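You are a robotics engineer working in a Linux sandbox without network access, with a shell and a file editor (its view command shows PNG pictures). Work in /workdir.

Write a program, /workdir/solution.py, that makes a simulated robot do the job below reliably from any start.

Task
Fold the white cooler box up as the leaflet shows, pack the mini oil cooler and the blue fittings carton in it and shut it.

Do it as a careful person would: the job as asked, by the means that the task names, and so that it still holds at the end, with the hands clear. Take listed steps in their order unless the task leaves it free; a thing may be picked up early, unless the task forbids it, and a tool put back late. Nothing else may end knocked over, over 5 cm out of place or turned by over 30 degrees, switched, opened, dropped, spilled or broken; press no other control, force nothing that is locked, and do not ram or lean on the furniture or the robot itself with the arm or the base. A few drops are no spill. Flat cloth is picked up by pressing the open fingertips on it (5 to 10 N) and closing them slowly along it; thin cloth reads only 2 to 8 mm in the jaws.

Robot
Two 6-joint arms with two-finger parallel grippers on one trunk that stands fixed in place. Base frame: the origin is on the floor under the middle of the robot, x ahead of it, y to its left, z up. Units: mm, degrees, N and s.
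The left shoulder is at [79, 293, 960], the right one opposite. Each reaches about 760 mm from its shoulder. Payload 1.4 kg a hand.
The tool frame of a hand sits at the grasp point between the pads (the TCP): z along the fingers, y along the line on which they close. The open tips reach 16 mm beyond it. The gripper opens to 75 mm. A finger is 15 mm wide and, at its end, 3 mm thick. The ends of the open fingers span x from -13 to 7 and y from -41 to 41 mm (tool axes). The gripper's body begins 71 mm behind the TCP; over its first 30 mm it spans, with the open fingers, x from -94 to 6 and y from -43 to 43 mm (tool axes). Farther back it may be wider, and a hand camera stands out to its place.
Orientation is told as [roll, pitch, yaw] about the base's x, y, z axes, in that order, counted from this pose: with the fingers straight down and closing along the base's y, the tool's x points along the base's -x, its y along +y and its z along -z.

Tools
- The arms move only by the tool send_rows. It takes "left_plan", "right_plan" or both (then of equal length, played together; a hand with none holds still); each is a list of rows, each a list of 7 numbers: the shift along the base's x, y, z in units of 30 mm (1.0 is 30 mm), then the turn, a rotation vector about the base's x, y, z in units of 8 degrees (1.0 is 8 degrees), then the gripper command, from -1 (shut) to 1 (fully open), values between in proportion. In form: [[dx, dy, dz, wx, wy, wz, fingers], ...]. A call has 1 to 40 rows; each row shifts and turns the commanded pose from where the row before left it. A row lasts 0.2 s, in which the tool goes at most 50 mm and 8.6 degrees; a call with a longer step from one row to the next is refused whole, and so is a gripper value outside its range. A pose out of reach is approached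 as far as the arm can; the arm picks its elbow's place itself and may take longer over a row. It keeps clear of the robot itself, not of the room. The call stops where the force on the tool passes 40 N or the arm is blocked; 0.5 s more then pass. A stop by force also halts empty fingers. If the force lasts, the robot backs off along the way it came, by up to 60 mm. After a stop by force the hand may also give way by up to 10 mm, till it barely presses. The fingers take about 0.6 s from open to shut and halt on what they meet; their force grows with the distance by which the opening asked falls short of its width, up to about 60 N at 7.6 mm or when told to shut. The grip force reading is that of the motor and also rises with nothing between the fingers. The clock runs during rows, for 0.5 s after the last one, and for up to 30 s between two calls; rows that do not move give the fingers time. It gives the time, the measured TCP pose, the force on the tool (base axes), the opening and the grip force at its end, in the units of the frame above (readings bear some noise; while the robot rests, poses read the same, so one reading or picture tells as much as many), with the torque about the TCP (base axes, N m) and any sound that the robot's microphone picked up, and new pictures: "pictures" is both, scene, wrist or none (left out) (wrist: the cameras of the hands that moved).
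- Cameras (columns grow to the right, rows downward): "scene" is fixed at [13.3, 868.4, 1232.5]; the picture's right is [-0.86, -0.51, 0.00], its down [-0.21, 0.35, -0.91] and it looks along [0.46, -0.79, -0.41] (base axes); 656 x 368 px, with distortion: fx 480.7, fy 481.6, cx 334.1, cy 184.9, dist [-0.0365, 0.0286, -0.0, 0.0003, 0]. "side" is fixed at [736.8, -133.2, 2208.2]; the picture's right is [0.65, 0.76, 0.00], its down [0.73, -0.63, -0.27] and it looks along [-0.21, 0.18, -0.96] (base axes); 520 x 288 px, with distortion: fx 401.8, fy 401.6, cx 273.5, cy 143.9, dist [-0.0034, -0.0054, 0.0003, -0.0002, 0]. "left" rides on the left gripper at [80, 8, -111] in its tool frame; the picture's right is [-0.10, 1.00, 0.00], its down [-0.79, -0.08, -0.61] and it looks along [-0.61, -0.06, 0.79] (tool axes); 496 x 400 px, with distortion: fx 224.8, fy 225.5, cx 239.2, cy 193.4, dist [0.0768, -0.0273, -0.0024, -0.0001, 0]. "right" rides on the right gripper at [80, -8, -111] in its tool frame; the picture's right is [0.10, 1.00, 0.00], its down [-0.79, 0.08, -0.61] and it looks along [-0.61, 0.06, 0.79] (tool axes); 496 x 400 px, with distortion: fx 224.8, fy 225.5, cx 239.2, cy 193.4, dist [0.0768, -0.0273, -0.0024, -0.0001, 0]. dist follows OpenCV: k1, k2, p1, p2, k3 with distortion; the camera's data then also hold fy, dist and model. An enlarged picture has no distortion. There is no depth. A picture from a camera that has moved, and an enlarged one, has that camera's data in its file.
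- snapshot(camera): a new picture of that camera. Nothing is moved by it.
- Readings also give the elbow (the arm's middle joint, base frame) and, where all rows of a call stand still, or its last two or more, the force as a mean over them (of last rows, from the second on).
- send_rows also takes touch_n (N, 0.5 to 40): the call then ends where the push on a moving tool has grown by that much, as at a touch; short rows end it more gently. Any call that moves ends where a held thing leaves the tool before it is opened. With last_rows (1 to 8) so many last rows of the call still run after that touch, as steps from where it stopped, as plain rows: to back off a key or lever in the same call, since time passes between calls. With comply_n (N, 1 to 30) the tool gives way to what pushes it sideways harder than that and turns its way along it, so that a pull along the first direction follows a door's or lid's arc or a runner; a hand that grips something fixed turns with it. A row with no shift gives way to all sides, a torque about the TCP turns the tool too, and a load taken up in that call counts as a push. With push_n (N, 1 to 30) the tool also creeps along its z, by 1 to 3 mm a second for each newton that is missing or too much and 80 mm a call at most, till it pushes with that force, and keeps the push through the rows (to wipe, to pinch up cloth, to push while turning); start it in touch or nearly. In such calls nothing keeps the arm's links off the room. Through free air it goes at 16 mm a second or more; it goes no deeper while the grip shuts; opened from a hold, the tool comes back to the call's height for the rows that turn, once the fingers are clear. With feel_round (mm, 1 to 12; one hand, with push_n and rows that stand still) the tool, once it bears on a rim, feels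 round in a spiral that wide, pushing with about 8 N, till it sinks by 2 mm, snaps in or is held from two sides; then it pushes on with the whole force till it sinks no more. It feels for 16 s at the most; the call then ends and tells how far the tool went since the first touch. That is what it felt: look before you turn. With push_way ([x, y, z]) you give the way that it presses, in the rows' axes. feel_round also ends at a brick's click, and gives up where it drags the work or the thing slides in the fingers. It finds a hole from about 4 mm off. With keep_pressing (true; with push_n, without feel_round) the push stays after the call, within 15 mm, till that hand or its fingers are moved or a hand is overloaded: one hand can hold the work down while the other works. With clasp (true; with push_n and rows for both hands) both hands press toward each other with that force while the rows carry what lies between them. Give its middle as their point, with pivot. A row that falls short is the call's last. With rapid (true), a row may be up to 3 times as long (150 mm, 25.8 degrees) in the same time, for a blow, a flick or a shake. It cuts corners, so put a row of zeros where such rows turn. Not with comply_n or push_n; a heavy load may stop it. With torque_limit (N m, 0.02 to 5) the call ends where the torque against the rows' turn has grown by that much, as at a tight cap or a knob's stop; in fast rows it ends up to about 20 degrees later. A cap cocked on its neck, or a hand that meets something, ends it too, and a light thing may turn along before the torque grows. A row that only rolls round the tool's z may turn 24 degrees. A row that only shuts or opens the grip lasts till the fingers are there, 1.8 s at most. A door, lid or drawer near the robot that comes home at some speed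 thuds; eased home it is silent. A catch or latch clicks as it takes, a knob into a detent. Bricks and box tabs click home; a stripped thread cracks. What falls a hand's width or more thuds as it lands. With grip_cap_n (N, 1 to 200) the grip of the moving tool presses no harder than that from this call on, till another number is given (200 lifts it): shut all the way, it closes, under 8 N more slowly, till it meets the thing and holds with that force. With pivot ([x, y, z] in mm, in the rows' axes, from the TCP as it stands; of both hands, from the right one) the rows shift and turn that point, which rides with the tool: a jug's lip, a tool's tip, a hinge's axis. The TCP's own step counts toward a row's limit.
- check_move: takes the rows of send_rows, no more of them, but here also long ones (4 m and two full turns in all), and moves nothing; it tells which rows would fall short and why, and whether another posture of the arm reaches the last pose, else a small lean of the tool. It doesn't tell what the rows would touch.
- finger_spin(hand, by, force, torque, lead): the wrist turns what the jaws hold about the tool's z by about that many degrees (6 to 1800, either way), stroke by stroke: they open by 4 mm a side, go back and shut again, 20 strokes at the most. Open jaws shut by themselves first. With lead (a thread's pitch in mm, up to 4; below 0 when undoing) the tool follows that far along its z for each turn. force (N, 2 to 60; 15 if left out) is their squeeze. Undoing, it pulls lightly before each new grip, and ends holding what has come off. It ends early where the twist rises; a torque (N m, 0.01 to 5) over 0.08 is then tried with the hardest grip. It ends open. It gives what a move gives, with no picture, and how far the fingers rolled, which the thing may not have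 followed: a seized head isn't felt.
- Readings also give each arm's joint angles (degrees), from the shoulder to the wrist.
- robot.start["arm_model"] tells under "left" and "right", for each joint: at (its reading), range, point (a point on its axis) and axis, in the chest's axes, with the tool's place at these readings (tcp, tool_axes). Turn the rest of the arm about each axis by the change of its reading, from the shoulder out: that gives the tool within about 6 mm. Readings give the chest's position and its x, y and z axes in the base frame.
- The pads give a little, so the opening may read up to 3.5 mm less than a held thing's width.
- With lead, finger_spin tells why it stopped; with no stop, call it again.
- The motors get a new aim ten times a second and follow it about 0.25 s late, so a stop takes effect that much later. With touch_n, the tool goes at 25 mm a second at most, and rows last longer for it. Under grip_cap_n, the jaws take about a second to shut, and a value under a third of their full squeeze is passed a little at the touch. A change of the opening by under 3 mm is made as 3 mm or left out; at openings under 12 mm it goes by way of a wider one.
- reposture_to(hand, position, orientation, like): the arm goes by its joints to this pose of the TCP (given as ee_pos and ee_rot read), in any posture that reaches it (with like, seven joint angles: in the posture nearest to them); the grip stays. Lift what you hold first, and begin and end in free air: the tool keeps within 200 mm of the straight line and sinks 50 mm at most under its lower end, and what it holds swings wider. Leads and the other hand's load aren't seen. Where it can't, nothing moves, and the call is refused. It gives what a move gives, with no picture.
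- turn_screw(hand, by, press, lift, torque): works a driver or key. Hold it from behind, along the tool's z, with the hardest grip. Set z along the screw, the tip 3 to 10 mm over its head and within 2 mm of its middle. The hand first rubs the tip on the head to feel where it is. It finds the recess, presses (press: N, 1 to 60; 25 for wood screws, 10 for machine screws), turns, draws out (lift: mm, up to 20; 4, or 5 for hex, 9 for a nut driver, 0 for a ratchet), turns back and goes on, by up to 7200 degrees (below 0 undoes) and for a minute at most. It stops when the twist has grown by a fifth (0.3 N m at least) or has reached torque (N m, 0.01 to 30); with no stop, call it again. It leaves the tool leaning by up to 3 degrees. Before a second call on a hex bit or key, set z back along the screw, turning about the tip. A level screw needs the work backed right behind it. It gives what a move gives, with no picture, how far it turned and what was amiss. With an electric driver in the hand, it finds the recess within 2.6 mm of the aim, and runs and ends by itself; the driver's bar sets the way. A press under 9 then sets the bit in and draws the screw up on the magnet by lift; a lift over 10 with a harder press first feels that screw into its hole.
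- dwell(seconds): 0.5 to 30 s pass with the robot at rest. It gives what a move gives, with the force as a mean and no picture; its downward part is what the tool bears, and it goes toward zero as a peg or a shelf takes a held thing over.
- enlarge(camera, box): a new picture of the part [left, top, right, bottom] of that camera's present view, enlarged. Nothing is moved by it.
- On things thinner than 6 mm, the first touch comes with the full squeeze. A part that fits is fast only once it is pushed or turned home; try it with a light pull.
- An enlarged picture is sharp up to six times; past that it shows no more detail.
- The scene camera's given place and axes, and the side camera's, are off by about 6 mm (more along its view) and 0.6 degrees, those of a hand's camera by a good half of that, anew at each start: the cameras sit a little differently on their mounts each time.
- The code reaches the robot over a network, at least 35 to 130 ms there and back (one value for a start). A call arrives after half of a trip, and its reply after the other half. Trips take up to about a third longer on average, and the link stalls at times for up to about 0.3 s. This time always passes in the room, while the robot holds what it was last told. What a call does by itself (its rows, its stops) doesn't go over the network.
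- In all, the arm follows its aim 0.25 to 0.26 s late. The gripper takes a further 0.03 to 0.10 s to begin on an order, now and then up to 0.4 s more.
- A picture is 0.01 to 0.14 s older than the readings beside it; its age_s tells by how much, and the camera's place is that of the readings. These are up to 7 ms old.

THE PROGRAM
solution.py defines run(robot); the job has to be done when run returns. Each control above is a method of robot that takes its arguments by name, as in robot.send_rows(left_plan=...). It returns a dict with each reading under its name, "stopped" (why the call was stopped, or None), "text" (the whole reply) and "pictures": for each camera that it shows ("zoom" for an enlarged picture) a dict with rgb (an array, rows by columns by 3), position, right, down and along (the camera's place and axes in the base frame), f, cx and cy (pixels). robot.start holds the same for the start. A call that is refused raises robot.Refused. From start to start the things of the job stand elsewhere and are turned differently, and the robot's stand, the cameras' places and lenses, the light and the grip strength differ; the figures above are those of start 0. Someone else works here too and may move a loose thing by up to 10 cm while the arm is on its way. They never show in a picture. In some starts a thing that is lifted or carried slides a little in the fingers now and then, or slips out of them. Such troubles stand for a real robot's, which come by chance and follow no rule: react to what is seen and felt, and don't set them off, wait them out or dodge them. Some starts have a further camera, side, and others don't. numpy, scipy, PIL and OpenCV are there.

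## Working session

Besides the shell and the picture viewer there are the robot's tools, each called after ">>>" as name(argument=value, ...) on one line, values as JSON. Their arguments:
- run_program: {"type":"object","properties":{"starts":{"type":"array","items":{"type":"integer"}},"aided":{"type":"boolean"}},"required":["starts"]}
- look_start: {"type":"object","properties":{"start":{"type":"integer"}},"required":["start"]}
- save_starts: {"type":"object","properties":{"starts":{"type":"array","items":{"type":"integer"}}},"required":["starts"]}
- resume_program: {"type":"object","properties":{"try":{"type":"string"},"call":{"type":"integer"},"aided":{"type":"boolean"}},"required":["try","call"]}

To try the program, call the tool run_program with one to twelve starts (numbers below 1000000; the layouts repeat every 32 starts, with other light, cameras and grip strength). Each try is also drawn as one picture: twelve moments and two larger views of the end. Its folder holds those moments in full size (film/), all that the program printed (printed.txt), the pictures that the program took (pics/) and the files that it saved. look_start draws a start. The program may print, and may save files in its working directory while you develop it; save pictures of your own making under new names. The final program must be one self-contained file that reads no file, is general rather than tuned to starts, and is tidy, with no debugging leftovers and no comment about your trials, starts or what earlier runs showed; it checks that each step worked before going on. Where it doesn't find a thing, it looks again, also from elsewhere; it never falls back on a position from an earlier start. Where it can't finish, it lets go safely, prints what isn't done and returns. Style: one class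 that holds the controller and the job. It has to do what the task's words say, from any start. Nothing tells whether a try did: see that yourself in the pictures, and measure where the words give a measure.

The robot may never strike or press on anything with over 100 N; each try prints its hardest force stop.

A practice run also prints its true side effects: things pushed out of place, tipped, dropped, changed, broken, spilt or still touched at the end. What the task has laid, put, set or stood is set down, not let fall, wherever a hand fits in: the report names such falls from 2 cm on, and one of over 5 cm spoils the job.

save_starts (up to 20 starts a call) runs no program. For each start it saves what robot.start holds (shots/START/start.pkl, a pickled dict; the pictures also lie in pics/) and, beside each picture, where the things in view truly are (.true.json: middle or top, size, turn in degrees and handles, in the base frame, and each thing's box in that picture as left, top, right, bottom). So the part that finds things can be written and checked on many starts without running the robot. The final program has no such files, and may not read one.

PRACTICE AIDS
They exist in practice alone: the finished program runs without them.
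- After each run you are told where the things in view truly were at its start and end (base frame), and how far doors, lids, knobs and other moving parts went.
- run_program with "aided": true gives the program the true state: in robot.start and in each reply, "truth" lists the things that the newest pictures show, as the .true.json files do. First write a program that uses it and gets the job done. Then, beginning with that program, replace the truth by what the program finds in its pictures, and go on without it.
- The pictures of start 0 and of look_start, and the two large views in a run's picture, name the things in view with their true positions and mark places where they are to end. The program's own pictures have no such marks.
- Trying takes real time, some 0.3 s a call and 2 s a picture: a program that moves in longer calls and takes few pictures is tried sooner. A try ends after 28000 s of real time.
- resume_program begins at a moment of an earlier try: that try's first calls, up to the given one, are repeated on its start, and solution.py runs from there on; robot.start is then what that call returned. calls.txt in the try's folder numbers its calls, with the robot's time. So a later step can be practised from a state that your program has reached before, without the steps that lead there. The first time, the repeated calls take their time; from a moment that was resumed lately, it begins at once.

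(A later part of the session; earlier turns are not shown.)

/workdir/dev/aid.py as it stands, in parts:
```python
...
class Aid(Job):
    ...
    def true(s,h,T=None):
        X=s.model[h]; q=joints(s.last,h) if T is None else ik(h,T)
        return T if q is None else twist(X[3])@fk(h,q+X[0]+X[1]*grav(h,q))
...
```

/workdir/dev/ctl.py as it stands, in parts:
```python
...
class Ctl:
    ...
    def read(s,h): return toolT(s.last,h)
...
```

```bash
cd /workdir; cat src/g_steps.py
```

```text
    # ---- The steps. Each has a maker of keys, whose arguments span the postures to choose from: the place along
    # a crease, the fingers' tilt along it, and which way round the hand is (spin).

    def crease_line(s,name,along=0):
        point,out,axis=crease(name); return at(s.box,point+axis*along),s.box_way(*out),s.box_way(*axis)
    def nip_keys(s,name,along,tilt,spin,top):
        """One fingertip presses beside a crease, the other's pad takes the lying flap by its edge and swings it up."""
        point,out,axis=s.crease_line(name,along*spin); inset,press=(8,24) if name=='IW' else(6,22); wide=flap_length(name)+inset+7
        def key(angle,width,press=0,side=0,outer=0,up=0,**more):
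            cos,sin=cos_sin(angle); R=axes(out*sin-UP*cos+axis*tan(tilt),spin*axis)
            contact=np.array([corner(R,-UP)[0],-np.sign(R[:,1]@out)*(width/2+1.5+np.clip(angle/5,-1.5,1.5)),16])
            return Key(pose(point-out*inset+UP*(up+1.5),R,contact),-press*UP-side*out,width,contact,moment=-axis*outer*width/1000,**more)
        grip=partial(key,width=wide-9,press=press,side=press*.22,shut=True)
        return [key(-3,wide,up=12),key(-3,wide,1.5,rows=4),key(-3,wide,press,outer=6,rows=3),grip(-3,outer=4,rows=6),grip(top/2,outer=-4),grip(top,outer=-4),
                key(top,wide+5,press,rows=2),key(top-15,wide+8,rows=2),key(0,wide+8,up=35)]
    def nips(s,name):
        along,top=({18:0},{34:0}) if name=='IW' else(spread(.05,SPAN[name]),{50:0,42:3,34:6})
        return variants(s.nip_keys,name,along=along,tilt=spread(.4,7),spin=EITHER,top=top),[n for n in HINGE if name in chain(n) or name=='IW' and n in('RF','LF')]
    def nip(s,name):
        hand,keys=s.begin(*s.nips(name)); s.expect(**{name:20})
        s.move(hand,*keys[1:3]); s.move(hand,*keys[3:6],grip_cap_n=13); s.move(hand,*keys[6:],grip_cap_n=200)
    def turn_keys(s,name,along,tilt,spin,skew):
        """A flap is gripped by its faces and bent beyond the angle that it is to keep."""
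        point,out,axis=s.crease_line(name,along); length=flap_length(name); depth=length*.75-13.7; start,over=s.folds[name],OVERBEND[name]; rest=.64*over-7; far=min(over,142)
        def key(angle,width,radius=length-depth,off=0,press=0,lag=0,**more):
            cos,sin=cos_sin(angle); flap=out*cos+UP*sin; fingers=-rot(-axis*lag)@flap; R=axes(fingers+axis*tan(tilt),spin*axis); contact=corner(R,fingers)*(1,0,1)
            return Key(pose(point+flap*radius+(UP*cos-out*sin)*off,R,contact),-press*UP,width,contact,**more)
        first=max(start+skew,40); cos,sin=cos_sin(first-start); radius,off=length*cos-depth,6.5-length*sin; grip=partial(key,width=3,shut=True,press=3); last=min(over,154)
        return [key(first,22,radius+depth+6,off),key(first,22,radius,off,rows=4),grip(first,press=0,rows=5),*map(grip,np.linspace(first,far-4,3)[1:]),
                grip(last,press=26 if over>140 else 3,lag=last-far,rows=5),grip(far-8,rows=3),grip(rest),key(rest,20,rows=2),key(rest,20,length+12)]
    def turns(s,name):
        return variants(s.turn_keys,name,along=spread(.05,SPAN[name]),tilt=spread(.2,12,22,30,37),spin=EITHER,skew={15:0,28:2.6}),[n for n in HINGE if name in chain(n)]
    def turn(s,name):
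        hand,keys=s.begin(*s.turns(name)); over=OVERBEND[name]; s.expect(**{name:.64*over-7}); s.move(hand,keys[1]); s.move(hand,*keys[2:5],grip_cap_n=50)
        if s.width(hand)<1: raise Trouble('the flap is not in the fingers')
        s.move(hand,keys[5],grip_cap_n=50 if over<150 else 14); s.call('dwell',seconds=1 if name=='TK' else 6); s.move(hand,*keys[6:],grip_cap_n=40)
    def ear_keys(s,name,tilt,spin,gain,over):
        """An ear is gripped from above and turned in."""
        side,(x,y),(_,out)=HINGE[name]; way=np.sign(x); start,stands=s.folds[name],s.folds[side]
        def key(angle,width,place=None,upright=88,depth=15,**more):
            frame=lambda angle:s.box@panel(name,{side:upright,name:angle}); R=frame(angle)[:3,:3]@axes((-way,tan(tilt)*out,0),(0,spin*out,0))
            return Key(pose(at(frame(angle if place is None else place),(way*(134.4-depth),y+out*(31+4*(spin>0)),0)),R),width=width,**more)
        first=start+gain; rest=.57*over-2; back=max(rest,first); grip=partial(key,width=3,shut=True)
        return [key(first,30,start,stands,-14),key(first,30,start,stands,rows=3),grip(first,rows=5),*map(grip,np.linspace(first,over,6)[1:]),
                grip((over+back)/2,upright=stands),grip(back,upright=stands),key(back,20,rest,stands,rows=2),key(back,20,rest,stands,-16)]
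    def ears(s,name):
        overs={152:0,**{over:40-over*.1 for over in(120,95,70) if over>s.folds[name]*1.75+40}}
        spots=[(0,0),(50,0),(-50,0),(0,185),(0,-94),(50,185),(-50,185),(0,94),(0,265)]; swept=[cloud({**s.folds,name:angle},[name]) for angle in(45,90,150)]
        return variants(s.ear_keys,name,tilt=spread(.2,12,24),spin=EITHER,gain={0:0,28:4},over=overs),HINGE,partial(s.pins_on,spots,12,swept)
    def ear(s,name):
        hand,keys=s.begin(*s.ears(name)); s.expect(**{name:85})
        s.move(hand,keys[1]); s.move(hand,*keys[2:8],grip_cap_n=30); s.call('dwell',seconds=4); s.move(hand,*keys[8:],grip_cap_n=200)
    def roll_keys(s,along,tilt,spin):
        """A fingertip goes under the inner wall and pushes it up and over the ears; then the fingers come down astride the wall and rock."""
        _,out,axis=s.crease_line('FW')
        def key(point,normal,lean,width,force=ZERO,**more):
            cos,sin=cos_sin(lean); R=axes(-out*sin-UP*cos+axis*tan(tilt),spin*axis); side=-np.sign(R[:,1]@out)
            contact=(corner(R,-UP)[0],side*(width/2+1.5+np.clip(4*side*R[:,1]@normal,-1.5,1.5)),16)
            return Key(pose(point,R,contact),force,width,contact,**more)
        def push(front,top,inner,radius,force,lean=38,behind=None,hold=0):
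            T=s.box@panel('IW',{'FW':front,'WT':top,'IW':inner}); point=at(T,(along,-123.5-radius,-1.5))
            width=0 if behind is None else(s.on_box(along,-73.1-behind,0)-point)@out/cos_sin(lean)[0]
            return key(point,T[:3,2],lean,width,T[:3,2]*force-out*hold,rows=2)
        def astride(y,z,lean,press): return key(s.on_box(along,y,z),out,lean,y+75,-press*UP-2*out,rows=4)
        def rock(angle,z,up): return shut.but(T=about(s.on_box(along,-73,z),-axis*angle)@shut.T,force=up*UP-3*out,rows=3)
        shut=astride(-65,22,0,4).but(shut=True,rows=6); loose=rock(-4,30,-3)
        return [key(s.on_box(along,-176,6),-out,38,0),key(s.on_box(along,-159,6),-out,38,0,rows=4),push(8,7,29,33,2),push(28,12,38,30,2.5),
                push(58,12,38,27,2.5),push(88,11,36,25,3),push(91,11,55,25,5,25,9),push(91,11,79,26,6,15,7,1.5),astride(-43,40,10,11),astride(-47,24,4,10),shut,
                rock(7,19,2),rock(0,19,-2),rock(-6,30,-8),rock(-12,30,-8),rock(-18,30,-8),loose,loose.slack(shut=False,width=30,rows=4)]
    def rolls(s):
        swept=[cloud({**s.folds,'FW':90,'WT':angle},['FW','IW']) for angle in(0,45,90)]
        return variants(s.roll_keys,along=spread(.05,20),tilt=spread(.15,12,25),spin=EITHER),HINGE,partial(s.pins_on,[(0,30),(40,30),(-40,30),(0,10)],22,swept)
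    def roll(s):
        hand,keys=s.begin(*s.rolls()); s.clicks=0; s.move(hand,*keys[1:4])
        for key in keys[4:8]: s.move(hand,key); s.settle(hand,4,1)
        s.move(hand,*keys[8:10]); s.move(hand,keys[10],grip_cap_n=40)
        for _ in range(3):
            if s.width(hand)>12: s.move(hand,*keys[11:13],grip_cap_n=50)
        for key in keys[13:16]:
            if s.clicks<2: s.move(hand,key,grip_cap_n=40)
        s.move(hand,keys[16]); s.move(hand,keys[17],grip_cap_n=200); s.expect(spread=3 if s.clicks else 35,FW=90,WT=80,IW=100,RS=90,LS=90,RF=90,LF=90)
    def carry_keys(s,goal,side,along,tilt,spin):
        """The box is dragged by one of its standing sides."""
        way=HINGE[side][2][0]; T=panel(side,s.folds); R=T[:3,:3]@axes((-way,tan(tilt),0),(0,spin,0))
        def key(t,width,depth=18,**more): return Key(between(s.box,goal,t)@pose(at(T,(way*(136.5-depth),along,0)),R),width=width,**more)
        return [key(0,26,-14),key(0,26,rows=3),key(0,3,rows=5,shut=True),*(key(t,3,force=-1.5*UP,shut=True,rows=2) for t in(.25,.5,.75,1)),key(1,22,rows=2),key(1,22,-14)]
    def carries(s,goal):
        return variants(s.carry_keys,goal,side={'RS':0,'LS':0},along={20:0,0:1,-25:2},tilt=spread(.1,15,30),spin=EITHER),HINGE
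    def carry(s,goal):
        hand,keys=s.begin(*s.carries(goal)); s.move(hand,keys[1]); s.expect(goal)
        s.move(hand,*keys[2:7],grip_cap_n=30); s.settle(hand,3,1); s.move(hand,*keys[7:],grip_cap_n=200)
    def slides(s,hand,goal,press=14):
        """For each spot of the flat blank by which a hand can slide it to a goal: (cost, spot, keys, spheres)."""
        obstacles=s.obstacles()
        for spot in whole([(115,0),(115,-95),(115,92),(105,195),(50,-145),(45,267),(55,94)]):
            points=np.array([at(between(s.box,goal,t),(*spot,1.5)) for t in np.linspace(0,1,5)])
            for lean in(12,24,36,48):
                keys=[pressing(point,leaning(hand,point,lean,-45*SIDE[hand]),press*(.5*way/(norm(way)+1.5)-UP),rows=3) for point,way in zip(points,np.gradient(points,axis=0))]
                room=s.room(hand,keys,obstacles)
                if room: yield lean+8*s.tried[hand,spot],spot,keys,room[0]; break
    def slide_plan(s,goal):
        best=(np.inf,)
        for pair in itertools.product(*(s.slides(hand,goal) for hand in HANDS)):
            costs,spots,keys,taken=zip(*pair); span=norm(np.subtract(*spots)); distance=min(map(gap,*taken)); cost=sum(costs)-min(span,300)*.3+max(0,30-distance)
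            if span>180 and distance>0 and cost<best[0]: best=(cost,spots,dict(zip(HANDS,keys)))
        if len(best)==1: raise NoRoom
        return best[1:]
    def slide(s,goal):
        """Both hands press on the flat blank and slide it."""
        def both(keys,step=30): s.play({hand:s.rows(hand,keys(hand),step) for hand in HANDS})
        spots,keys=s.slide_plan(goal); s.tried.update(zip(HANDS,spots)); was=s.box; s.rise(); s.goto({h:s.hover(h,keys[h][0]) for h in HANDS}); s.check(*HANDS)
        if apart(s.box,was)[0]>14: raise Trouble('the blank has moved')
        down=keys['left'][0].force[2]*UP; count=1+int(max(apart(path[0].T,path[-1].T)[0] for path in keys.values())/45); s.expect(goal)
        both(lambda h:touch_down(keys[h][0].but(force=down))); both(lambda h:[keys[h][0].but(rows=2)]+[key.but(rows=count) for key in keys[h][1:]],99)
        for _ in range(3):
            if max(norm(s.miss(h)) for h in HANDS)>6: both(lambda h:[keys[h][-1].but(force=np.clip(s.exerted(h),-10,10)*(1,1,0)+down,rows=4)])
        both(lambda h:[s.key[h].but(T=s.true_pose(h),force=down,rows=2)],99)
    def shift_keys(s,name,goal,tilt,spin,end,play):
        """One of the goods is taken by its long sides and set down at a goal, either way round."""
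        start,width=s.goods[name],SIZE[name][1]; goal=goal@TF(rot(UP*end),ZERO); grasp=pose(UP*9,axes((tan(tilt),0,-1),(spin,0,0)))
        def key(T,z,width,**more): return Key(shift(UP*z)@T@grasp,width=width,**more)
        hold=partial(key,width=width,shut=True)
        return [key(start,36,width+play),key(start,0,width+play,rows=4),hold(start,0,rows=5),hold(start,70,rows=3),hold(goal,70),hold(goal,54),
                hold(goal,4,rows=5),hold(goal,0,force=-2*UP,rows=3),key(goal,0,width+6,rows=2),key(goal,50,width+6,rows=4)]
    def shifts(s,name,goal):
        return variants(s.shift_keys,name,goal,tilt=spread(.2,12,24,36),spin=EITHER,end={0:0,180:0},play={24:0,10:15}),[name,*filter(s.packed,SIZE)]
    def shift(s,name,goal):
        hand,keys=s.begin(*s.shifts(name,goal),goods=[name]); s.missing.add(name); s.move(hand,keys[1]); s.move(hand,keys[2],grip_cap_n=25)
        if not 20<s.width(hand)<SIZE[name][1]+5: raise Trouble('the %s is not in the fingers'%name)
        s.load=hand; s.move(hand,keys[3]); s.goto({hand:keys[4]}); s.goods[name]=goal; s.move(hand,keys[5]); s.settle(hand)
        s.move(hand,*keys[6:8]); s.load=None; s.move(hand,*keys[8:],grip_cap_n=200)
    def drag_keys(s,name,way,along,lean,roll):
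        """A fingertip presses on one of the goods and draws it along the table."""
        start=at(s.goods[name],(along*SIZE[name][0],0,26)); R=leaning('right',start,lean,roll); down=pressing(start,R,-12*UP); pull=down.force+7*unit(way)
        return [*touch_down(down),down.but(force=pull,rows=2),pressing(start+way,R,pull,rows=10),pressing(start+way,R,down.force,rows=3)]
    def drag(s,name,way):
        options=variants(s.drag_keys,name,way,along=spread(12,.3),lean={15:0,28:1,40:3,50:6},roll=spread(.02,45,90))
        hand,keys=s.begin(options,[name],goods=[name]); s.missing.add(name); s.move(hand,*keys[1:]); s.goods[name]=shift(way)@s.goods[name]
        s.move(hand,keys[-1].but(T=s.true_pose(hand),rows=2))
    def lift_keys(s,name,along,tilt,spin,share):
        """The lid is raised by one of its standing flaps; the hand turns by a share of the lid's angle."""
        point,out,axis=crease(name); start,top=s.folds['BW'],68; frame=lambda angle:s.box@panel(name,{**s.folds,'BW':angle}); R=frame(start)[:3,:3]@axes(-out+axis*tan(tilt),spin*axis)
        def key(angle,width,depth=16,pull=0,**more):
            cos,sin=cos_sin(angle)
            return Key(pose(at(frame(angle),point+out*(36.5-depth)+axis*along),rot(s.box_way(share*(angle-start),0,0))@R),s.box_way(0,-sin,cos)*pull,width,**more)
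        grip=partial(key,width=3,shut=True); rest=.6*top-8
        return [key(start,26,-14),key(start,26,rows=3),grip(start,rows=5),*(grip(angle,pull=2,rows=2) for angle in np.linspace(start,top,5)[1:]),
                grip(rest,rows=3),key(rest,22,rows=2),key(rest,22,-14)]
    def lifts(s):
        options=variants(s.lift_keys,'TK',along=spread(.05,35),tilt=spread(.15,15,30),spin=EITHER,share={.72:0})
        for name,way in(('RW',1),('LW',-1)): options+=variants(s.lift_keys,name,along={0:0},tilt={0:0,-15*way:1.5},spin=EITHER,share={.15:.7,.4:2})
        spots=[at(inv(s.box)@s.goods[name],(x*SIZE[name][0],0,26)) for x in(0,.25,-.25) for name in SIZE]
        return options,HINGE,partial(s.pins_on,spots,16,[cloud({**s.folds,'BW':70},['LID','TK','RW','LW'])])
    def lift(s):
        hand,keys=s.begin(*s.lifts()); s.expect(BW=26); s.move(hand,keys[1]); s.move(hand,*keys[2:7],grip_cap_n=20); s.call('dwell',seconds=3); s.move(hand,*keys[7:],grip_cap_n=200)
    def slant(s,lean,tilt,spin):
        """Tool axes that close across the box, with the fingers leaning towards its back."""
        cos,sin=cos_sin(lean); return axes(s.box_way(tan(tilt),sin,-cos),s.box_way(spin,0,0))
    def wall_pins(s,hand):
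        """The ways for a hand to press on the front wall, from the best on."""
        def make(along,tilt,lean,spin): return [pressing(s.on_box(along,-68.5,47),s.slant(lean,tilt,spin),s.box_way(0,4,-15))]
        options=variants(make,along=spread(.1,25),tilt=spread(.15,15,28),lean={40:0,30:3},spin=EITHER)
        return [(cost,make()[0],taken) for cost,_,_,make,taken in s.postures(options,HINGE,[hand])]
    def push_keys(s,along,tilt,spin,lean):
        """The shut fingers go under the lid's end and push it up and over."""
        start=s.folds['BW']+s.folds['LID']; cos,sin=cos_sin(lean); R=axes(s.box_way(tan(tilt),-sin,-cos),s.box_way(0,1,0))@rot(UP*spin)
        def key(angle,force,back=0,up=0,rows=2):
            wall=min(90,angle-s.folds['LID']*ramp(angle,150,start)); T=s.box@panel('LID',{'BW':wall,'LID':angle-wall})
            if angle<90-lean:
                way=s.box_way(0,-cos,sin); contact=leading(R,way,25)-25*UP; point=at(T,(along,250,0)); force=s.box_way(0,-force,0)/cos_sin(angle)[1]
            else:
                way=T[:3,2]; contact=corner(R,way); point=at(T,(along,np.interp(angle,(70,105),(226,200)),-1.5)); force=way*force
            return Key(pose(point-way*back+UP*up,R,contact),force,0,contact,rows)
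        return [key(start,0,45,24),key(start,0,10,rows=3),*(key(angle,1.6 if angle<95 else 2.5) for angle in np.linspace(start+4,150,8))]
    def pushes(s):
        return variants(s.push_keys,along=spread(.1,30),tilt=spread(.15,15,30),spin={90:0,-90:0,180:0},lean={32:0,40:2.4}),HINGE,s.wall_pins
    def tuck_keys(s,along,tilt,spin):
        """One fingertip bends the tuck flap and draws it down behind the front wall; the other keeps the lid down and presses it home."""
        rest,radius=s.folds['TK'],24
        def span(outer,inner,force,on_lid=False,**more):
            _,y,z=(inner-outer)@s.box[:3,:3]; width=np.hypot(y,z)-1.5; R=s.slant(np.degrees(np.arctan2(z,y)),tilt,spin); side=np.sign(R[:,1]@(inner-outer))
            contact=np.array([corner(R,-UP)[0],side*(width/2+1.5 if on_lid else -width/2),16])
            return Key(pose(inner if on_lid else outer,R,contact),force,width,contact,**more)
        def bend(angle,flap,play=None,up=0,**more):
            wall=90 if play is None else 87; folds={'BW':wall,'LID':angle-wall,'TK':flap}; T=s.box@panel('TK',folds); cos,sin=cos_sin(flap)
            normal=120*ramp(flap,rest,98)/radius; force=T[:3,2]*normal+T[:3,1]*(230-normal*(radius+133*cos))/133/sin; outer=at(T,(along,249.7+radius,-1.5))+UP*up
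            return span(outer,outer+s.box_way(0,46,36) if play is None else at(s.box@panel('LID',folds),(along,206,-1.5-play)),force*(up==0),**more)
        def home(angle,y,z,press,up=0,**more):
            return span(s.on_box(along,y,z+up),at(s.box@panel('LID',{'BW':89,'LID':angle-89}),(along,206,-1.5))+UP*up,-press*UP,True,**more)
        return [bend(150,rest,up=25),bend(150,rest,up=8),bend(152,rest+8,rows=4),bend(153,80,8,rows=6),bend(154,93,4,rows=3),bend(157,104,2,rows=3),bend(163,107,1,rows=3),
                bend(170,103,0,rows=4),home(173,-67,56,3,rows=4),home(180.5,-72,54,5,rows=4),home(180.5,-72,54,11,rows=3),home(180.5,-72,54,0,45,rows=8)]
    def tucks(s): return variants(s.tuck_keys,along=spread(.1,20),tilt=spread(.15,12,24),spin=EITHER),[*HINGE,*SIZE]
    def stop_keys(s,along,tilt,spin):
        """The shut fingers stand on the table behind the back wall."""
        def key(y,z,press=0,rows=1): return pressing(s.on_box(along,y,z),s.slant(-32,tilt,spin),-press*UP,rows=rows)
        return [key(92,120),key(92,80),key(88,5,rows=2),key(75,3,rows=3),key(75,-1.5,2,2),key(75,-1.5,16,3)]
    def stops(s): return variants(s.stop_keys,along=spread(.1,20),tilt=spread(.15,15,28),spin=EITHER),[*HINGE,*SIZE]
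    def shut(s):
        """One hand pushes the lid over, hands it on to the other and then backs the box while that one tucks it in."""
        pusher,keys=s.begin(*s.pushes()); tucker=OTHER[pusher]; s.move(pusher,*keys[1:]); s.expect(spread=5,BW=90,LID=60)
        tuck,stop=s.choose(*s.tucks(),hands=[tucker])[1],s.choose(*s.stops(),hands=[pusher])[1]; pin=s.pins.pop(tucker).slack(rows=2)
        s.move(tucker,pin,pin.but(T=pin.T@shift((0,0,-75)),rows=3),tuck()[0]); s.check(tucker)
        if s.folds['LID']<45: raise Trouble('the lid did not come over')
        s.move(tucker,tuck()[1]); s.settle(tucker); s.move(tucker,tuck()[2]); behind=stop()
        s.move(pusher,keys[-1].slack(T=shift(UP*25)@keys[-1].T,rows=4),*behind[:3]); s.settle(pusher); s.move(pusher,*behind[3:])
        keys=tuck(); s.move(tucker,keys[3]); s.expect(spread=6,BW=86,LID=67,TK=76); was=s.box; s.look(tucker,search=(0,0)); keys=[key.but(T=s.box@inv(was)@key.T,rows=key.rows) for key in keys]
        for key in keys[4:7]: s.move(tucker,key); s.settle(tucker,1.5,3)
        s.move(tucker,*keys[7:9]); s.move(pusher,behind[4].slack(rows=2),*behind[2::-1]); s.goto({pusher:Key(PARK[pusher])})
        s.move(tucker,*keys[9:11]); s.call('dwell',seconds=8); s.move(tucker,keys[11]); s.expect(spread=4,BW=88,LID=93,TK=86)
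```

```bash
cd /workdir; cat src/h_job.py; echo -------; cat dev/dv.py; echo ------; cat dev/dry2.py
```

```text
    # ---- Keeping track

    def look(s,*hands,search=(120,40)):
        """Takes a picture with each of these hands; gives the pictures, each of which tells whether it shows the box."""
        views=[s.picture(hand) for hand in hands]
        for view in views: view.found=s.fit(view,*search)
        return views
    def lookouts(s):
        """Takes the open hands to one lookout after another."""
        for poses in LOOKOUTS: s.rise(); s.goto({h:s.hover(h,Key(poses[h],width=75)) for h in HANDS}); yield
    def survey(s):
        """Finds the blank, the goods and the free part of the table."""
        views,unfitted=[],HANDS
        for _ in s.lookouts():
            unfitted=[hand for hand in unfitted if not s.fit_fingers(hand)]
            for hand in HANDS: views+=s.look(hand,search=(120,40) if any(view.found for view in views) else(280,180))
        if not any(view.found for view in views): raise Unfinished('find the blank')
        for view in views: view.eye=s.eye(view,s.state)
        for name in SIZE:
            if not s.spot(name,views,380): raise Unfinished('find the '+name)
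        s.chart(views)
    def check(s,*hands,goods=()):
        """Makes sure that the box, or else these goods, are still to be seen near where they were."""
        views=s.look(*hands,search=(0,0) if goods else(120,40))
        if not(all(s.spot(name,views,12) or s.spot(name,views,120) for name in goods) if goods else any(view.found for view in views)):
            s.missing.update(goods); raise Trouble('something is not where it was')
    def review(s):
        """Looks, from the lookouts too if need be, until it is known where things are and how the flaps stand."""
        s.rise(); found=False
        for i,_ in enumerate(itertools.chain([None],s.lookouts())):
            views=s.look(*(h for h in HANDS if i or norm((s.key[h].T-PARK[h])[:2,3])>5)); found|=any(view.found for view in views)
            s.missing={name for name in s.missing if not(s.spot(name,views,15) or s.spot(name,views,380 if i else 120))}
            if found and not s.missing and not s.unsure(): return
        if s.missing or not found: raise Unfinished('find the '+(min(s.missing) if found else 'box'))
    def until(s,what,done,step,places=None,tries=6):
        """Repeats a step until what it is for is seen to be done. Where it has no room, the box is brought to another place."""
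        for _ in range(tries):
            if done(): return
            try: step()
            except NoRoom:
                if places: s.bring(places); continue
            except Trouble: s.let_go()
            s.review()
        if not done(): raise Unfinished(what)

    # ---- Making room

    def swept(s,*stops):
        """The cells of the chart that the box covers on its way through these poses."""
        parts=[cloud(s.folds,[name]) for name in PANELS]; poses=[between(a,b,t) for a,b in zip((s.box,*stops),stops) for t in np.linspace(0,1,7)]
        return footprint(*(at(T,part) for T in poses for part in parts))
    def in_the_way(s,name,area): return not s.packed(name) and(footprint(outline_of(name,s.goods[name]))&area).any()
    def route(s,places):
        """The best of these places for the box, the stops on a way there that keeps off the furniture, and the room that this takes."""
        best=(np.inf,)
        for place,detour in itertools.product(places,((0,0,0),(-45,0,0),(-45,-45,0),(0,-45,0))):
            goal=lying(*place); stops=[shift(detour)@between(s.box,goal,.5)]*any(detour)+[goal]; swept=s.swept(*stops); area=grown(swept,6)
            cost=np.dot(apart(s.box@MIDDLE,goal@MIDDLE),(1,3))+2*norm(detour)+400*s.tried[place]+150*sum(s.in_the_way(name,area) for name in SIZE)
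            cost+=5*(grown(swept,4)&s.blocked).sum()+50*(swept&s.blocked).sum()
            if cost<best[0]: best=(cost,place,stops,area)
        return best[1:]
    def park(s,name,area):
        """Puts one of the goods down on the table, off an area of the chart."""
        others=footprint(*(outline_of(n,T) for n,T in s.goods.items() if n!=name)); rated=[]
        free=~(area|grown(s.blocked|others,6))&(CHART[...,:2]>s.edges+10).all(2); distance=cv2.distanceTransform(free.astype('u1'),cv2.DIST_L2,3)*CELL
        for x,y,yaw in itertools.product(range(300,660,20),range(-340,200,20),range(-60,120,30)):
            goal=lying(x,y,yaw,TABLE); cells=((at(goal,rim(rectangle(*SIZE[name][:2]),30))-CHART[0,0])/CELL).round().astype(int); room=distance[cells[:,0],cells[:,1]].min()
            reach=goal[:3,3]-SHOULDER['right']
            if room>0: rated.append((.3*max(norm(reach[:2]),450)+.05*abs(reach@goal[:3,1])+.05*apart(goal,s.goods[name])[0]-min(room,40),goal))
        if not rated: raise NoRoom
        goals=[goal for _,goal in sorted(rated,key=itemgetter(0))[:80:4]]
        for goal in goals:
            with suppress(NoRoom): return s.shift(name,goal)
        s.drag(name,90*unit((goals[0]-s.goods[name])[:3,3]+(1e-6,0,0)))
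    def advance(s,goal):
        """Takes the box as far towards a goal as one hold allows."""
        flat=max(s.folds['RS'],s.folds['LS'])<60; parts=1+int(np.divide(apart(s.box@MIDDLE,goal@MIDDLE),(170,42)).max()) if flat else 1
        for more in(1,2,4):
            with suppress(NoRoom): return(s.slide if flat else s.carry)(between(s.box,goal,1/parts/more))
        raise NoRoom
    def lies_at(s,goal): return np.less(apart(s.box@MIDDLE,goal@MIDDLE),(14,4)).all()
    def bring(s,places):
        place,stops,area=s.route(places); s.tried[place]+=1
        for name in SIZE: s.until('move the %s aside'%name,lambda:not s.in_the_way(name,area),partial(s.park,name,area))
        for stop in stops: s.until('move the box',partial(s.lies_at,stop),partial(s.advance,stop),tries=9)

    # ---- The job

    def stand(s,name,least,places):
        s.until('fold the flap '+name,lambda:s.folds[name]>=least,lambda:s.nip(name) if s.folds[name]<10 else s.turn(name),places)
    def pack(s,name):
        try: s.shift(name,s.box@BERTH[name])
        except NoRoom: s.park(name,grown(s.swept(s.box),6))
    def packed(s,name):
        """Whether one of the goods lies within the walls, with room for the lid's flaps round it."""
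        outline=outline_of(name,inv(s.box)@s.goods[name])
        return s.folds['FW']>80 and(abs(outline[:,:2]-(0,3))<(80,56)).all()
    def is_shut(s): return s.folds['BW']+s.folds['LID']>175
    def work(s):
        s.survey(); s.bring(FOR_SIDES)
        for name in('RS','LS'): s.stand(name,82,FOR_SIDES)
        s.bring(FOR_FRONT)
        for name in('RF','LF','LB','RB'): s.until('fold the ear '+name,lambda:s.folds[name]>=70,partial(s.ear,name),FOR_FRONT)
        s.until('lock the front wall',lambda:s.clicks>=2,lambda:s.nip('IW') if s.folds['IW']+s.folds['WT']<9 else s.roll(),FOR_FRONT)
        for name in SIZE: s.until('pack the '+name,partial(s.packed,name),partial(s.pack,name),tries=8)
        s.bring(FOR_WINGS)
        for name,least in(('RW',87),('LW',87),('TK',42)): s.stand(name,least,FOR_WINGS)
        s.bring(FOR_LID)
        s.until('shut the lid',s.is_shut,lambda:s.lift() if s.folds['BW']<15 else s.shut(),FOR_LID)
        s.goto({h:Key(PARK[h],width=75) for h in HANDS})
def run(robot):
    job=Job(robot)
    try: job.work()
    except(Trouble,Unfinished,robot.Refused) as why: job.let_go(); print('Not done: could not',why)
-------
"""dev subclass of the built Job: logging, comparison with the truth, resume"""
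import sys,pickle,copy,time,os,traceback
import built
from built import *
np.set_printoptions(precision=1,suppress=True,linewidth=200)
SHORT={'left side':'LS','right side':'RS','left front ear':'LF','right front ear':'RF','left back ear':'LB','right back ear':'RB','front wall':'FW','wall top':'WT','inner wall':'IW','back wall':'BW','lid':'LID','left lid wing':'LW','right lid wing':'RW','lid flap':'TK'}
PV={'LS':(-91.5,0),'RS':(91.5,0),'FW':(0,-71.6),'BW':(0,71.5)}
SKIP=('robot','views','snaps','trace','skip','rescue','stop','t0')
def fmt(v): return ','.join('%.0f'%x for x in v)
class Dev(Job):
    rescue=True; skip=0; stop=999
    def __init__(s,robot,resume=None):
        s.views=[]; s.snaps={}; s.trace=[]; s.t0=time.time()
        if resume:
            s.__dict__.update(pickle.load(open('/workdir/runs/%s/snaps.pkl'%resume[0],'rb'))[resume[1]]); s.robot=robot; s.skip=s.index; s.index=0; s.depth=0; s.line=''
            return
        s.n=0; s.tf={}; s.tb=None; s.tg={}; s.line=''; s.index=0; s.depth=0; s.tilt=0; super().__init__(robot); s.truth(robot.start)
    def truth(s,r):
        T={}
        for t in r.get('truth',[]):
            n=t['name']
            if n in SIZE: s.tg[n]=np.r_[t['centre'],t['yaw'],t.get('tilt',0)]
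            elif n=='white cooler box': T['']=t
            elif 'now' in t:
                k=SHORT.get(n.replace('white cooler box','').strip(' :,-()').replace("'s ",''))
                if k: T[k]=t; s.tf[k]=t['now']
        if '' in T:
            c=T['']['centre']; s.tb=np.r_[c[:2],T['']['yaw']]; s.tilt=T[''].get('tilt',0); A=np.array([(0,0)]+[PV[n] for n in PV if n in T],float); B=np.array([c[:2]]+[T[n]['pivot'][:2] for n in PV if n in T],float)
            if len(A)>2:
                z=((B-B.mean(0))@[1,1j]*np.conj((A-A.mean(0))@[1,1j])).sum(); z/=abs(z); o=B.mean(0)@[1,1j]-z*(A.mean(0)@[1,1j]); s.tb=np.array([o.real,o.imag,np.degrees(np.angle(z))])
    def call(s,name,**k):
        r=super().call(name,**k); s.n+=1; s.truth(r)
        if r.get('heard'): s.say('HEARD(%s)'%r['heard'])
        if r.get('stopped'): s.say('STOP%d(%s)'%(s.n,r['stopped'][:50]))
        if name=='send_rows':
            B=inv(lying(*s.tb)) if s.tb is not None else np.eye(4)
            s.trace.append('%d t%.0f '%(s.n,r['time'])+' '.join('%s want %s at %s F%s w%.1f'%(h[0],fmt(at(inv(s.box)@s.key[h].T,s.key[h].contact)),fmt(at(inv(s.box)@s.true_pose(h),s.key[h].contact)),fmt(-B[:3,:3]@r[h+'_wrist_force']),r[h+'_width']) for h in HANDS if h+'_plan' in k)
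                +' | '+' '.join('%s%.0f'%kv for kv in s.tf.items() if abs(kv[1]-s.__dict__.setdefault('shown',{}).get(kv[0],0))>.9)+' B%s t%s'%(fmt(s.tb) if s.tb is not None else'',s.tilt)); s.shown=dict(s.tf)
        return r
    def say(s,t): s.line+=' '+t
    def flush(s):
        if s.line: print(s.line.strip()[:230],flush=True); s.trace.append('## '+s.line)
        s.line=''
    def fit(s,view,*search):
        rec=dict(n=s.n,view=view,search=search,state=s.state.copy(),cov=s.covariance.copy(),card=dict(s.card),goods=dict(s.goods),tf=dict(s.tf),tb=s.tb,tg=dict(s.tg),last={k:v for k,v in s.last.items() if k not in('pictures','truth','arm_model')},mounts=s.mounts)
        ok=super().fit(view,*search); met=s.align(view,s.state,s.unsure(),(2.5,))[2]; rec.update(view=None,name=view.name,camera=view.camera,after=s.state.copy(),ok=ok); s.views.append(rec)
        s.say('%s%d%s'%(view.name[0],met*99.9,'' if ok else'!')); return ok
    def choose(s,options,*a,**k):
        r=super().choose(options,*a,**k); m=r[1]; s.say('%s%s:%s(%s)'%(m.func.__name__[:-5],''.join(x[:3] for x in m.args if isinstance(x,str)),r[0][0].upper(),','.join(map(str,m.keywords.values())))); return r
    def slide(s,goal): super().slide(goal); s.say('slid to %s'%fmt(planar(goal)))
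    def let_go(s): s.say('TROUBLE(%s)'%str(sys.exc_info()[1])[:40]); super().let_go()
    def compare(s):
        if s.tb is None: return
        e=s.state[BOX]-s.tb; e[2]=(e[2]+180)%360-180; was=s.__dict__.get('told',{}); s.told=dict(s.tf); bad={}
        s.say('B%s e%s'%(fmt(s.tb),fmt(e)))
        for n,a in s.tf.items():
            d=s.folds[n]-a
            if abs(a-was.get(n,0))>3 or abs(d)>5: s.say('%s%.0f%+.0f%s'%(n,a,d,'?'*(n in s.unsure())))
            if abs(d)>7 or n in s.unsure(): bad[n]=a
        if s.rescue and(bad or norm(e[:2])>30):
            st=s.state.copy(); s.say('RESCUE')
            if norm(e[:2])>30: st[BOX]=s.tb; s.doubt(BOX,(10,10,3))
            for n,a in bad.items(): st[FOLD[n]]=a; s.covariance[FOLD[n]]=s.covariance[:,FOLD[n]]=0; s.doubt(FOLD[n],2)
            s.believe(st)
    def spot(s,name,views,radius):
        ok=super().spot(name,views,radius)
        if ok and name in s.tg:
            g=s.tg[name]; e=planar(inv(lying(g[0],g[1],g[3]))@lying(*s.tb)@inv(s.box)@s.goods[name]); e[2]=(e[2]+90)%180-90; s.say('%s@%s e%s'%(name[:4],fmt(g),fmt(e)))
        elif not ok: s.say('%s!%d'%(name[:4],radius))
        return ok
    def fit_fingers(s,hand): ok=super().fit_fingers(hand); s.say('ff%s%d'%(hand[0],ok)); return ok
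    def snap(s):
        s.snaps[s.n]=copy.deepcopy({k:v for k,v in s.__dict__.items() if k not in SKIP}); s.snaps[s.n]['last'].pop('pictures',None); s.say('[%d t%.0f]'%(s.n,s.last['time']))
    def review(s):
        try: super().review()
        except Unfinished:
            s.say('LOST')
            if not s.rescue: raise
            for n in s.missing: g=s.tg[n]; s.goods[n]=lying(g[0],g[1],g[3],g[2]-13)
            s.missing=set()
        s.compare(); s.snap(); s.flush()
        if s.last['time']>s.stop: raise Unfinished('stop')
    def top(s,f,*a,**k):
        if s.depth==0:
            s.index+=1
            if s.index<s.skip: return
        s.depth+=1
        try: f(*a,**k)
        finally: s.depth-=1
    def survey(s):
        def f(): Job.survey(s); s.say('edges %s'%fmt(s.edges)); s.compare(); s.index+=1; s.snap(); s.index-=1; s.flush()
        s.top(f)
    def bring(s,places):
        if s.depth==0 and s.index+1==s.skip:
            for p in places: s.tried[p]=0
        s.top(super().bring,places)
    def until(s,*a,**k): s.top(super().until,*a,**k)
    def route(s,places): r=super().route(places); s.say('>%s%s'%(fmt(r[0]),'+via'*(len(r[1])-1))); return r
    def save(s):
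        s.flush(); pickle.dump(s.views,open('views.pkl','wb')); pickle.dump(s.snaps,open('snaps.pkl','wb')); open('trace.txt','w').write('\n'.join(s.trace)+'\n')
        open('steps.txt','w').write('\n'.join(t[3:] for t in s.trace if t.startswith('##'))+'\n')
def go(robot,resume=None,cls=Dev,**options):
    s=cls(robot,resume); s.__dict__.update(options); out=sys.stdout; sys.stdout=open(os.devnull,'w')
    try: s.work(); s.say('DONE')
    except(Trouble,Unfinished) as e: s.say('UNFINISHED %r'%e)
    except Exception: s.say('CRASH'); s.trace.append('## '+traceback.format_exc())
    finally: last=s.line; s.save(); sys.stdout=out; print(last[-60:],'t%.0f real %.0f'%(s.last['time'],time.time()-s.t0))
------
"""kinematic dry run of the whole job with nominal outcomes: dry2.py layout..."""
import sys,pickle,time,json,glob; sys.path.insert(0,'/workdir/dev'); import build
from built import *
from multiprocessing import Pool
np.set_printoptions(precision=0,suppress=True,linewidth=200)
ENV={0:(202,-209,(739,344),(671,-68),510),1:(299,-330,(792,322),(664,-52),416),2:(242,-196,(777,338),(677,-68),532),3:(233,-302,(758,322),(796,-93),429),4:(202,-299,(774,166),(774,-268),429),5:(246,-302,(646,285),(742,-131),416),
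 6:(210,-200,(735,300),(765,-130),530),7:(200,-200,(720,300),(755,-115),530),8:(230,-355,(755,200),(740,-235),380),9:(245,-195,(755,325),(745,-100),535),10:(245,-350,(815,130),(800,-300),380),11:(255,-245,(775,245),(790,-170),480),
 12:(250,-300,(795,210),(820,-220),425),13:(205,-345,(780,160),(690,-255),375),14:(195,-290,(725,180),(750,-270),425),15:(205,-245,(775,250),(750,-180),480),16:(255,-165,(765,380),(735,-40),570),17:(245,-215,(750,315),(735,-115),520),18:(255,-255,(740,230),(810,-220),470),19:(240,-160,(800,400),(800,-25),565)}
class Fake:
    class Refused(Exception): pass
    def __init__(s,n): s.start=pickle.load(open(f'/workdir/shots/{n}/start.pkl','rb')); s.T={h:tool_pose(s.start,h) for h in HANDS}; s.w={h:75. for h in HANDS}; s.t=0; s.n=0; s.out=[]
    def reply(s):
        r={'stopped':None}; s.n+=1
        for h,T in s.T.items(): r[h+'_ee_pos']=T[:3,3]; r[h+'_ee_rot']=Rotation.from_matrix(T[:3,:3]@DOWN).as_euler('xyz',degrees=True); r[h+'_width']=s.w[h]
        return r
    def send_rows(s,**k):
        H=[h for h in HANDS if h+'_plan' in k]; n=len(k[H[0]+'_plan']); assert 1<=n<=40; worst={}
        for i in range(n):
            for h in H:
                r=np.array(k[h+'_plan'][i]); assert norm(r[:3])*30<=50 and norm(r[3:6])*8<=8.6
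                s.T[h]=TF(rot(r[3:6]*8)@s.T[h][:3,:3],s.T[h][:3,3]+30*r[:3]); s.w[h]=max((r[6]+1)*37.5,s.job.key[h].width)
                q=ik(h,s.T[h]); m=-99 if q is None else min((q-JOINT_LOW).min(),(JOINT_HIGH-q).min())
                if m<0: worst[h]=round(m)
            if not worst:
                S=[spheres(h,ik(h,s.T[h]),s.w[h]) for h in HANDS]; s.gap=min(s.gap,gap(*S)); s.plat=min(s.plat,off_platform(np.vstack(S)))
                for h in H:
                    if not s.job.key[h].force.any(): s.furn=min(s.furn,clearance(s.T[h],s.w[h],s.job.furniture))
        if worst: s.out.append('LIMIT%s'%worst)
        s.t+=n*.2+.6; return s.reply()
    def dwell(s,seconds): s.t+=seconds; return s.reply()
class Dry(Job):
    def look(s,*hands,search=None): s.covariance=np.diag(DOUBT*0+.01); s.robot.t+=.5*len(hands); s.pics+=len(hands); return [SimpleNamespace(found=True) for h in hands]
    def spot(s,*a): return True
    def settle(s,*a): s.robot.t+=.8
    def exerted(s,h): return s.key[h].force
    def miss(s,h): return ZERO
    def true_pose(s,h): return s.key[h].T if h in s.key else tool_pose(s.last,h)
    def survey(s):
        for _ in s.lookouts(): pass
        n=s.n; T={}; s.pics=12
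        for f in glob.glob(f'/workdir/shots/{n}/pics/*.true.json'):
            for t in json.load(open(f))['things']: T[t['name']]=t
        g=lambda k:(*T[k]['centre'][:2],T[k]['yaw']); st=s.state.copy(); st[BOX]=g('white cooler box'); s.believe(st); s.goods={k:lying(*g(k),TABLE) for k in SIZE}
        near,right,a,b,shirt=ENV[n]; s.edges=np.array([near,right]); a,b=np.array([(*a,TABLE),(*b,TABLE)])
        leaf=footprint(np.array([a,b,a+(200,0,0),b+(200,0,0)])); s.blocked=leaf|footprint(np.array([(x,y,0) for x in(near+30,near+400) for y in(shirt,900)]))
        low=CHART[s.blocked&grown(~s.blocked,2)][::3]; s.furniture=np.vstack([low+UP*15,low+UP*42,*(np.linspace(a,b,28)+(.45*z,0,z) for z in range(60,200,25))])
    def choose(s,options,*a,**k):
        name=options[0][1].func.__name__[:-5]; arg=[x for x in options[0][1].args if isinstance(x,str)]
        try: r=super().choose(options,*a,**k)
        except NoRoom:
            if name!='shift' or s.folds['FW']>80: s.robot.out.append('NOROOM-'+name+str(arg))
            raise
        c=[c for c,m in options if m is r[1]][0]; s.robot.out.append('%s%s:%s%d'%(name,''.join(x[:2] for x in arg),r[0][0].upper(),c)); return r
    def slide(s,goal):
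        try: super().slide(goal); s.robot.out.append('slide')
        except NoRoom: s.robot.out.append('NOROOM-slide'); raise
    def route(s,places):
        r=super().route(places); s.robot.out.append('\n     >%s%s%s'%(r[0],'+via'*(len(r[1])-1),' HIT%d'%(s.swept(*r[1])&s.blocked).sum() if(s.swept(*r[1])&s.blocked).any() else'')); return r
    def roll(s): super().roll(); s.clicks=2; s.expect(FW=90,WT=80,IW=100)
    def review(s):
        R=s.robot
        if min(R.gap,R.plat,R.furn)<0: R.out.append('[gap%d plat%d furn%d]'%(R.gap,R.plat,R.furn))
        R.gap=R.plat=R.furn=99; super().review()
def one(n):
    R=Fake(n); R.gap=R.plat=R.furn=99; s=R.job=Dry(R); s.n=n; s.furniture=np.array([[2000,0,0.]]); t=time.time()
    try: s.work()
    except(Unfinished,Trouble) as e: R.out.append('UNFINISHED %r'%e)
    return '%d: %s | %d calls %d pics sim %d cpu %d'%(n,' '.join(k for k,_ in itertools.groupby(R.out))[:1100],R.n,s.pics,R.t,time.time()-t)
if __name__=='__main__':
    with Pool(2) as p:
        for o in p.imap(one,map(int,sys.argv[1:])): print(o,flush=True)
```

```bash
cd /workdir; python3 - <<'E'
import re
p='src/a_geo.py'; t=open(p).read()
t=re.sub(r'FOR_SIDES=\[.*\]','FOR_SIDES=[(400,-25,-46),(420,10,-48),(430,40,-46),(395,70,-77),(412,125,-68),(362,20,-90),(385,235,-90),(395,0,-95)]',t)
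t=re.sub(r'FOR_WINGS=\[.*\]','FOR_WINGS=[(530,0,50),(535,25,53),(528,70,54),(535,110,58)]',t)
open(p,'w').write(t)
E
python3 dev/build.py; grep -n "def truth" -A14 dev/aid.py | cut -c1-220; python3 -c "
import json,glob
f=glob.glob('/workdir/shots/10/pics/*scene.true.json')[0]
for t in json.load(open(f))['things'][:30]: print({k:v for k,v in t.items() if k!='box'})
" | cut -c1-260; cat solution.py; cat dev/build.py
```

```text
{'name': 'white cooler box', 'centre': [433.0, -16.0, 741.0], 'size': [183.0, 143.0, 3.0], 'yaw': -72.0, 'tilt': 0, 'foot_top_z': [740.0, 743.0]}
{'name': 'mini oil cooler', 'centre': [583.0, -263.0, 753.0], 'size': [140.0, 48.0, 26.0], 'yaw': 40.0, 'tilt': 0, 'foot_top_z': [740.0, 766.0]}
{'name': 'white cooler box inside', 'top': [435.0, -15.0, 743.0], 'size': [156.0, 106.0], 'yaw': -72.0}
{'name': 'blue fittings carton', 'centre': [413.0, -254.0, 753.0], 'size': [80.0, 34.0, 26.0], 'yaw': 122.0, 'tilt': 0, 'foot_top_z': [740.0, 766.0]}
{'name': 'folded blue t-shirt', 'centre': [482.0, 516.0, 769.0], 'size': [286.0, 372.0, 20.0], 'yaw': -89.0, 'tilt': 0, 'foot_top_z': [756.0, 781.0]}
{'name': 'folded blue t-shirt', 'centre': [490.0, 507.0, 749.0], 'size': [286.0, 372.0, 20.0], 'yaw': -91.0, 'tilt': 0, 'foot_top_z': [736.0, 762.0]}
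{'name': 'white cooler box right front ear', 'centre': [377.0, -154.0, 741.0], 'handles': [[355.0, -157.0, 741.0]], 'moves': 'turns', 'axis': [-0.31, 0.95, 0.0], 'pivot': [404.0, -146.0, 741.0], 'now': -0.0, 'shut_open': [90.0, 0.0]}
{'name': 'white cooler box inner wall', 'centre': [295.0, -61.0, 741.0], 'handles': [[282.0, -66.0, 741.0]], 'moves': 'turns', 'axis': [-0.31, 0.95, 0.0], 'pivot': [316.0, -54.0, 741.0], 'now': 0.0, 'shut_open': [90.0, 0.0]}
{'name': 'white cooler box wall top', 'centre': [319.0, -53.0, 741.0], 'moves': 'turns', 'axis': [-0.31, 0.95, 0.0], 'pivot': [322.0, -52.0, 741.0], 'now': -0.0, 'shut_open': [90.0, 0.0]}
{'name': 'white cooler box right side', 'centre': [469.0, -124.0, 741.0], 'moves': 'turns', 'axis': [-0.95, -0.31, 0.0], 'pivot': [462.0, -102.0, 741.0], 'now': 0.0, 'shut_open': [90.0, 0.0]}
{'name': 'white cooler box front wall', 'centre': [344.0, -45.0, 741.0], 'moves': 'turns', 'axis': [-0.31, 0.95, 0.0], 'pivot': [365.0, -38.0, 741.0], 'now': -0.0, 'shut_open': [90.0, 0.0]}
{'name': 'white cooler box left side', 'centre': [397.0, 93.0, 741.0], 'moves': 'turns', 'axis': [0.95, 0.31, 0.0], 'pivot': [404.0, 71.0, 741.0], 'now': 0.0, 'shut_open': [90.0, 0.0]}
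{'name': 'white cooler box left back ear', 'centre': [486.0, 122.0, 741.0], 'handles': [[507.0, 119.0, 741.0]], 'moves': 'turns', 'axis': [0.31, -0.95, 0.0], 'pivot': [462.0, 115.0, 741.0], 'now': 0.0, 'shut_open': [90.0, 0.0]}
{'name': 'white cooler box left front ear', 'centre': [306.0, 62.0, 741.0], 'handles': [[287.0, 47.0, 741.0]], 'moves': 'turns', 'axis': [-0.31, 0.95, 0.0], 'pivot': [332.0, 72.0, 741.0], 'now': -0.0, 'shut_open': [90.0, 0.0]}
{'name': 'white cooler box right back ear', 'centre': [558.0, -94.0, 741.0], 'handles': [[575.0, -84.0, 741.0]], 'moves': 'turns', 'axis': [0.31, -0.95, 0.0], 'pivot': [534.0, -103.0, 741.0], 'now': 0.0, 'shut_open': [90.0, 0.0]}
{'name': 'white cooler box left lid wing', 'centre': [577.0, 142.0, 741.0], 'handles': [[583.0, 156.0, 741.0]], 'moves': 'turns', 'axis': [0.95, 0.31, 0.0], 'pivot': [580.0, 125.0, 741.0], 'now': 0.0, 'shut_open': [90.0, 0.0]}
import sys; sys.path.insert(0,'/workdir/dev')
from dv import *
def run(robot): go(robot,stop=900)
import glob
open('/workdir/dev/built.py','w').write(''.join(open(f).read() for f in sorted(glob.glob('/workdir/src/?_*.py'))))
```

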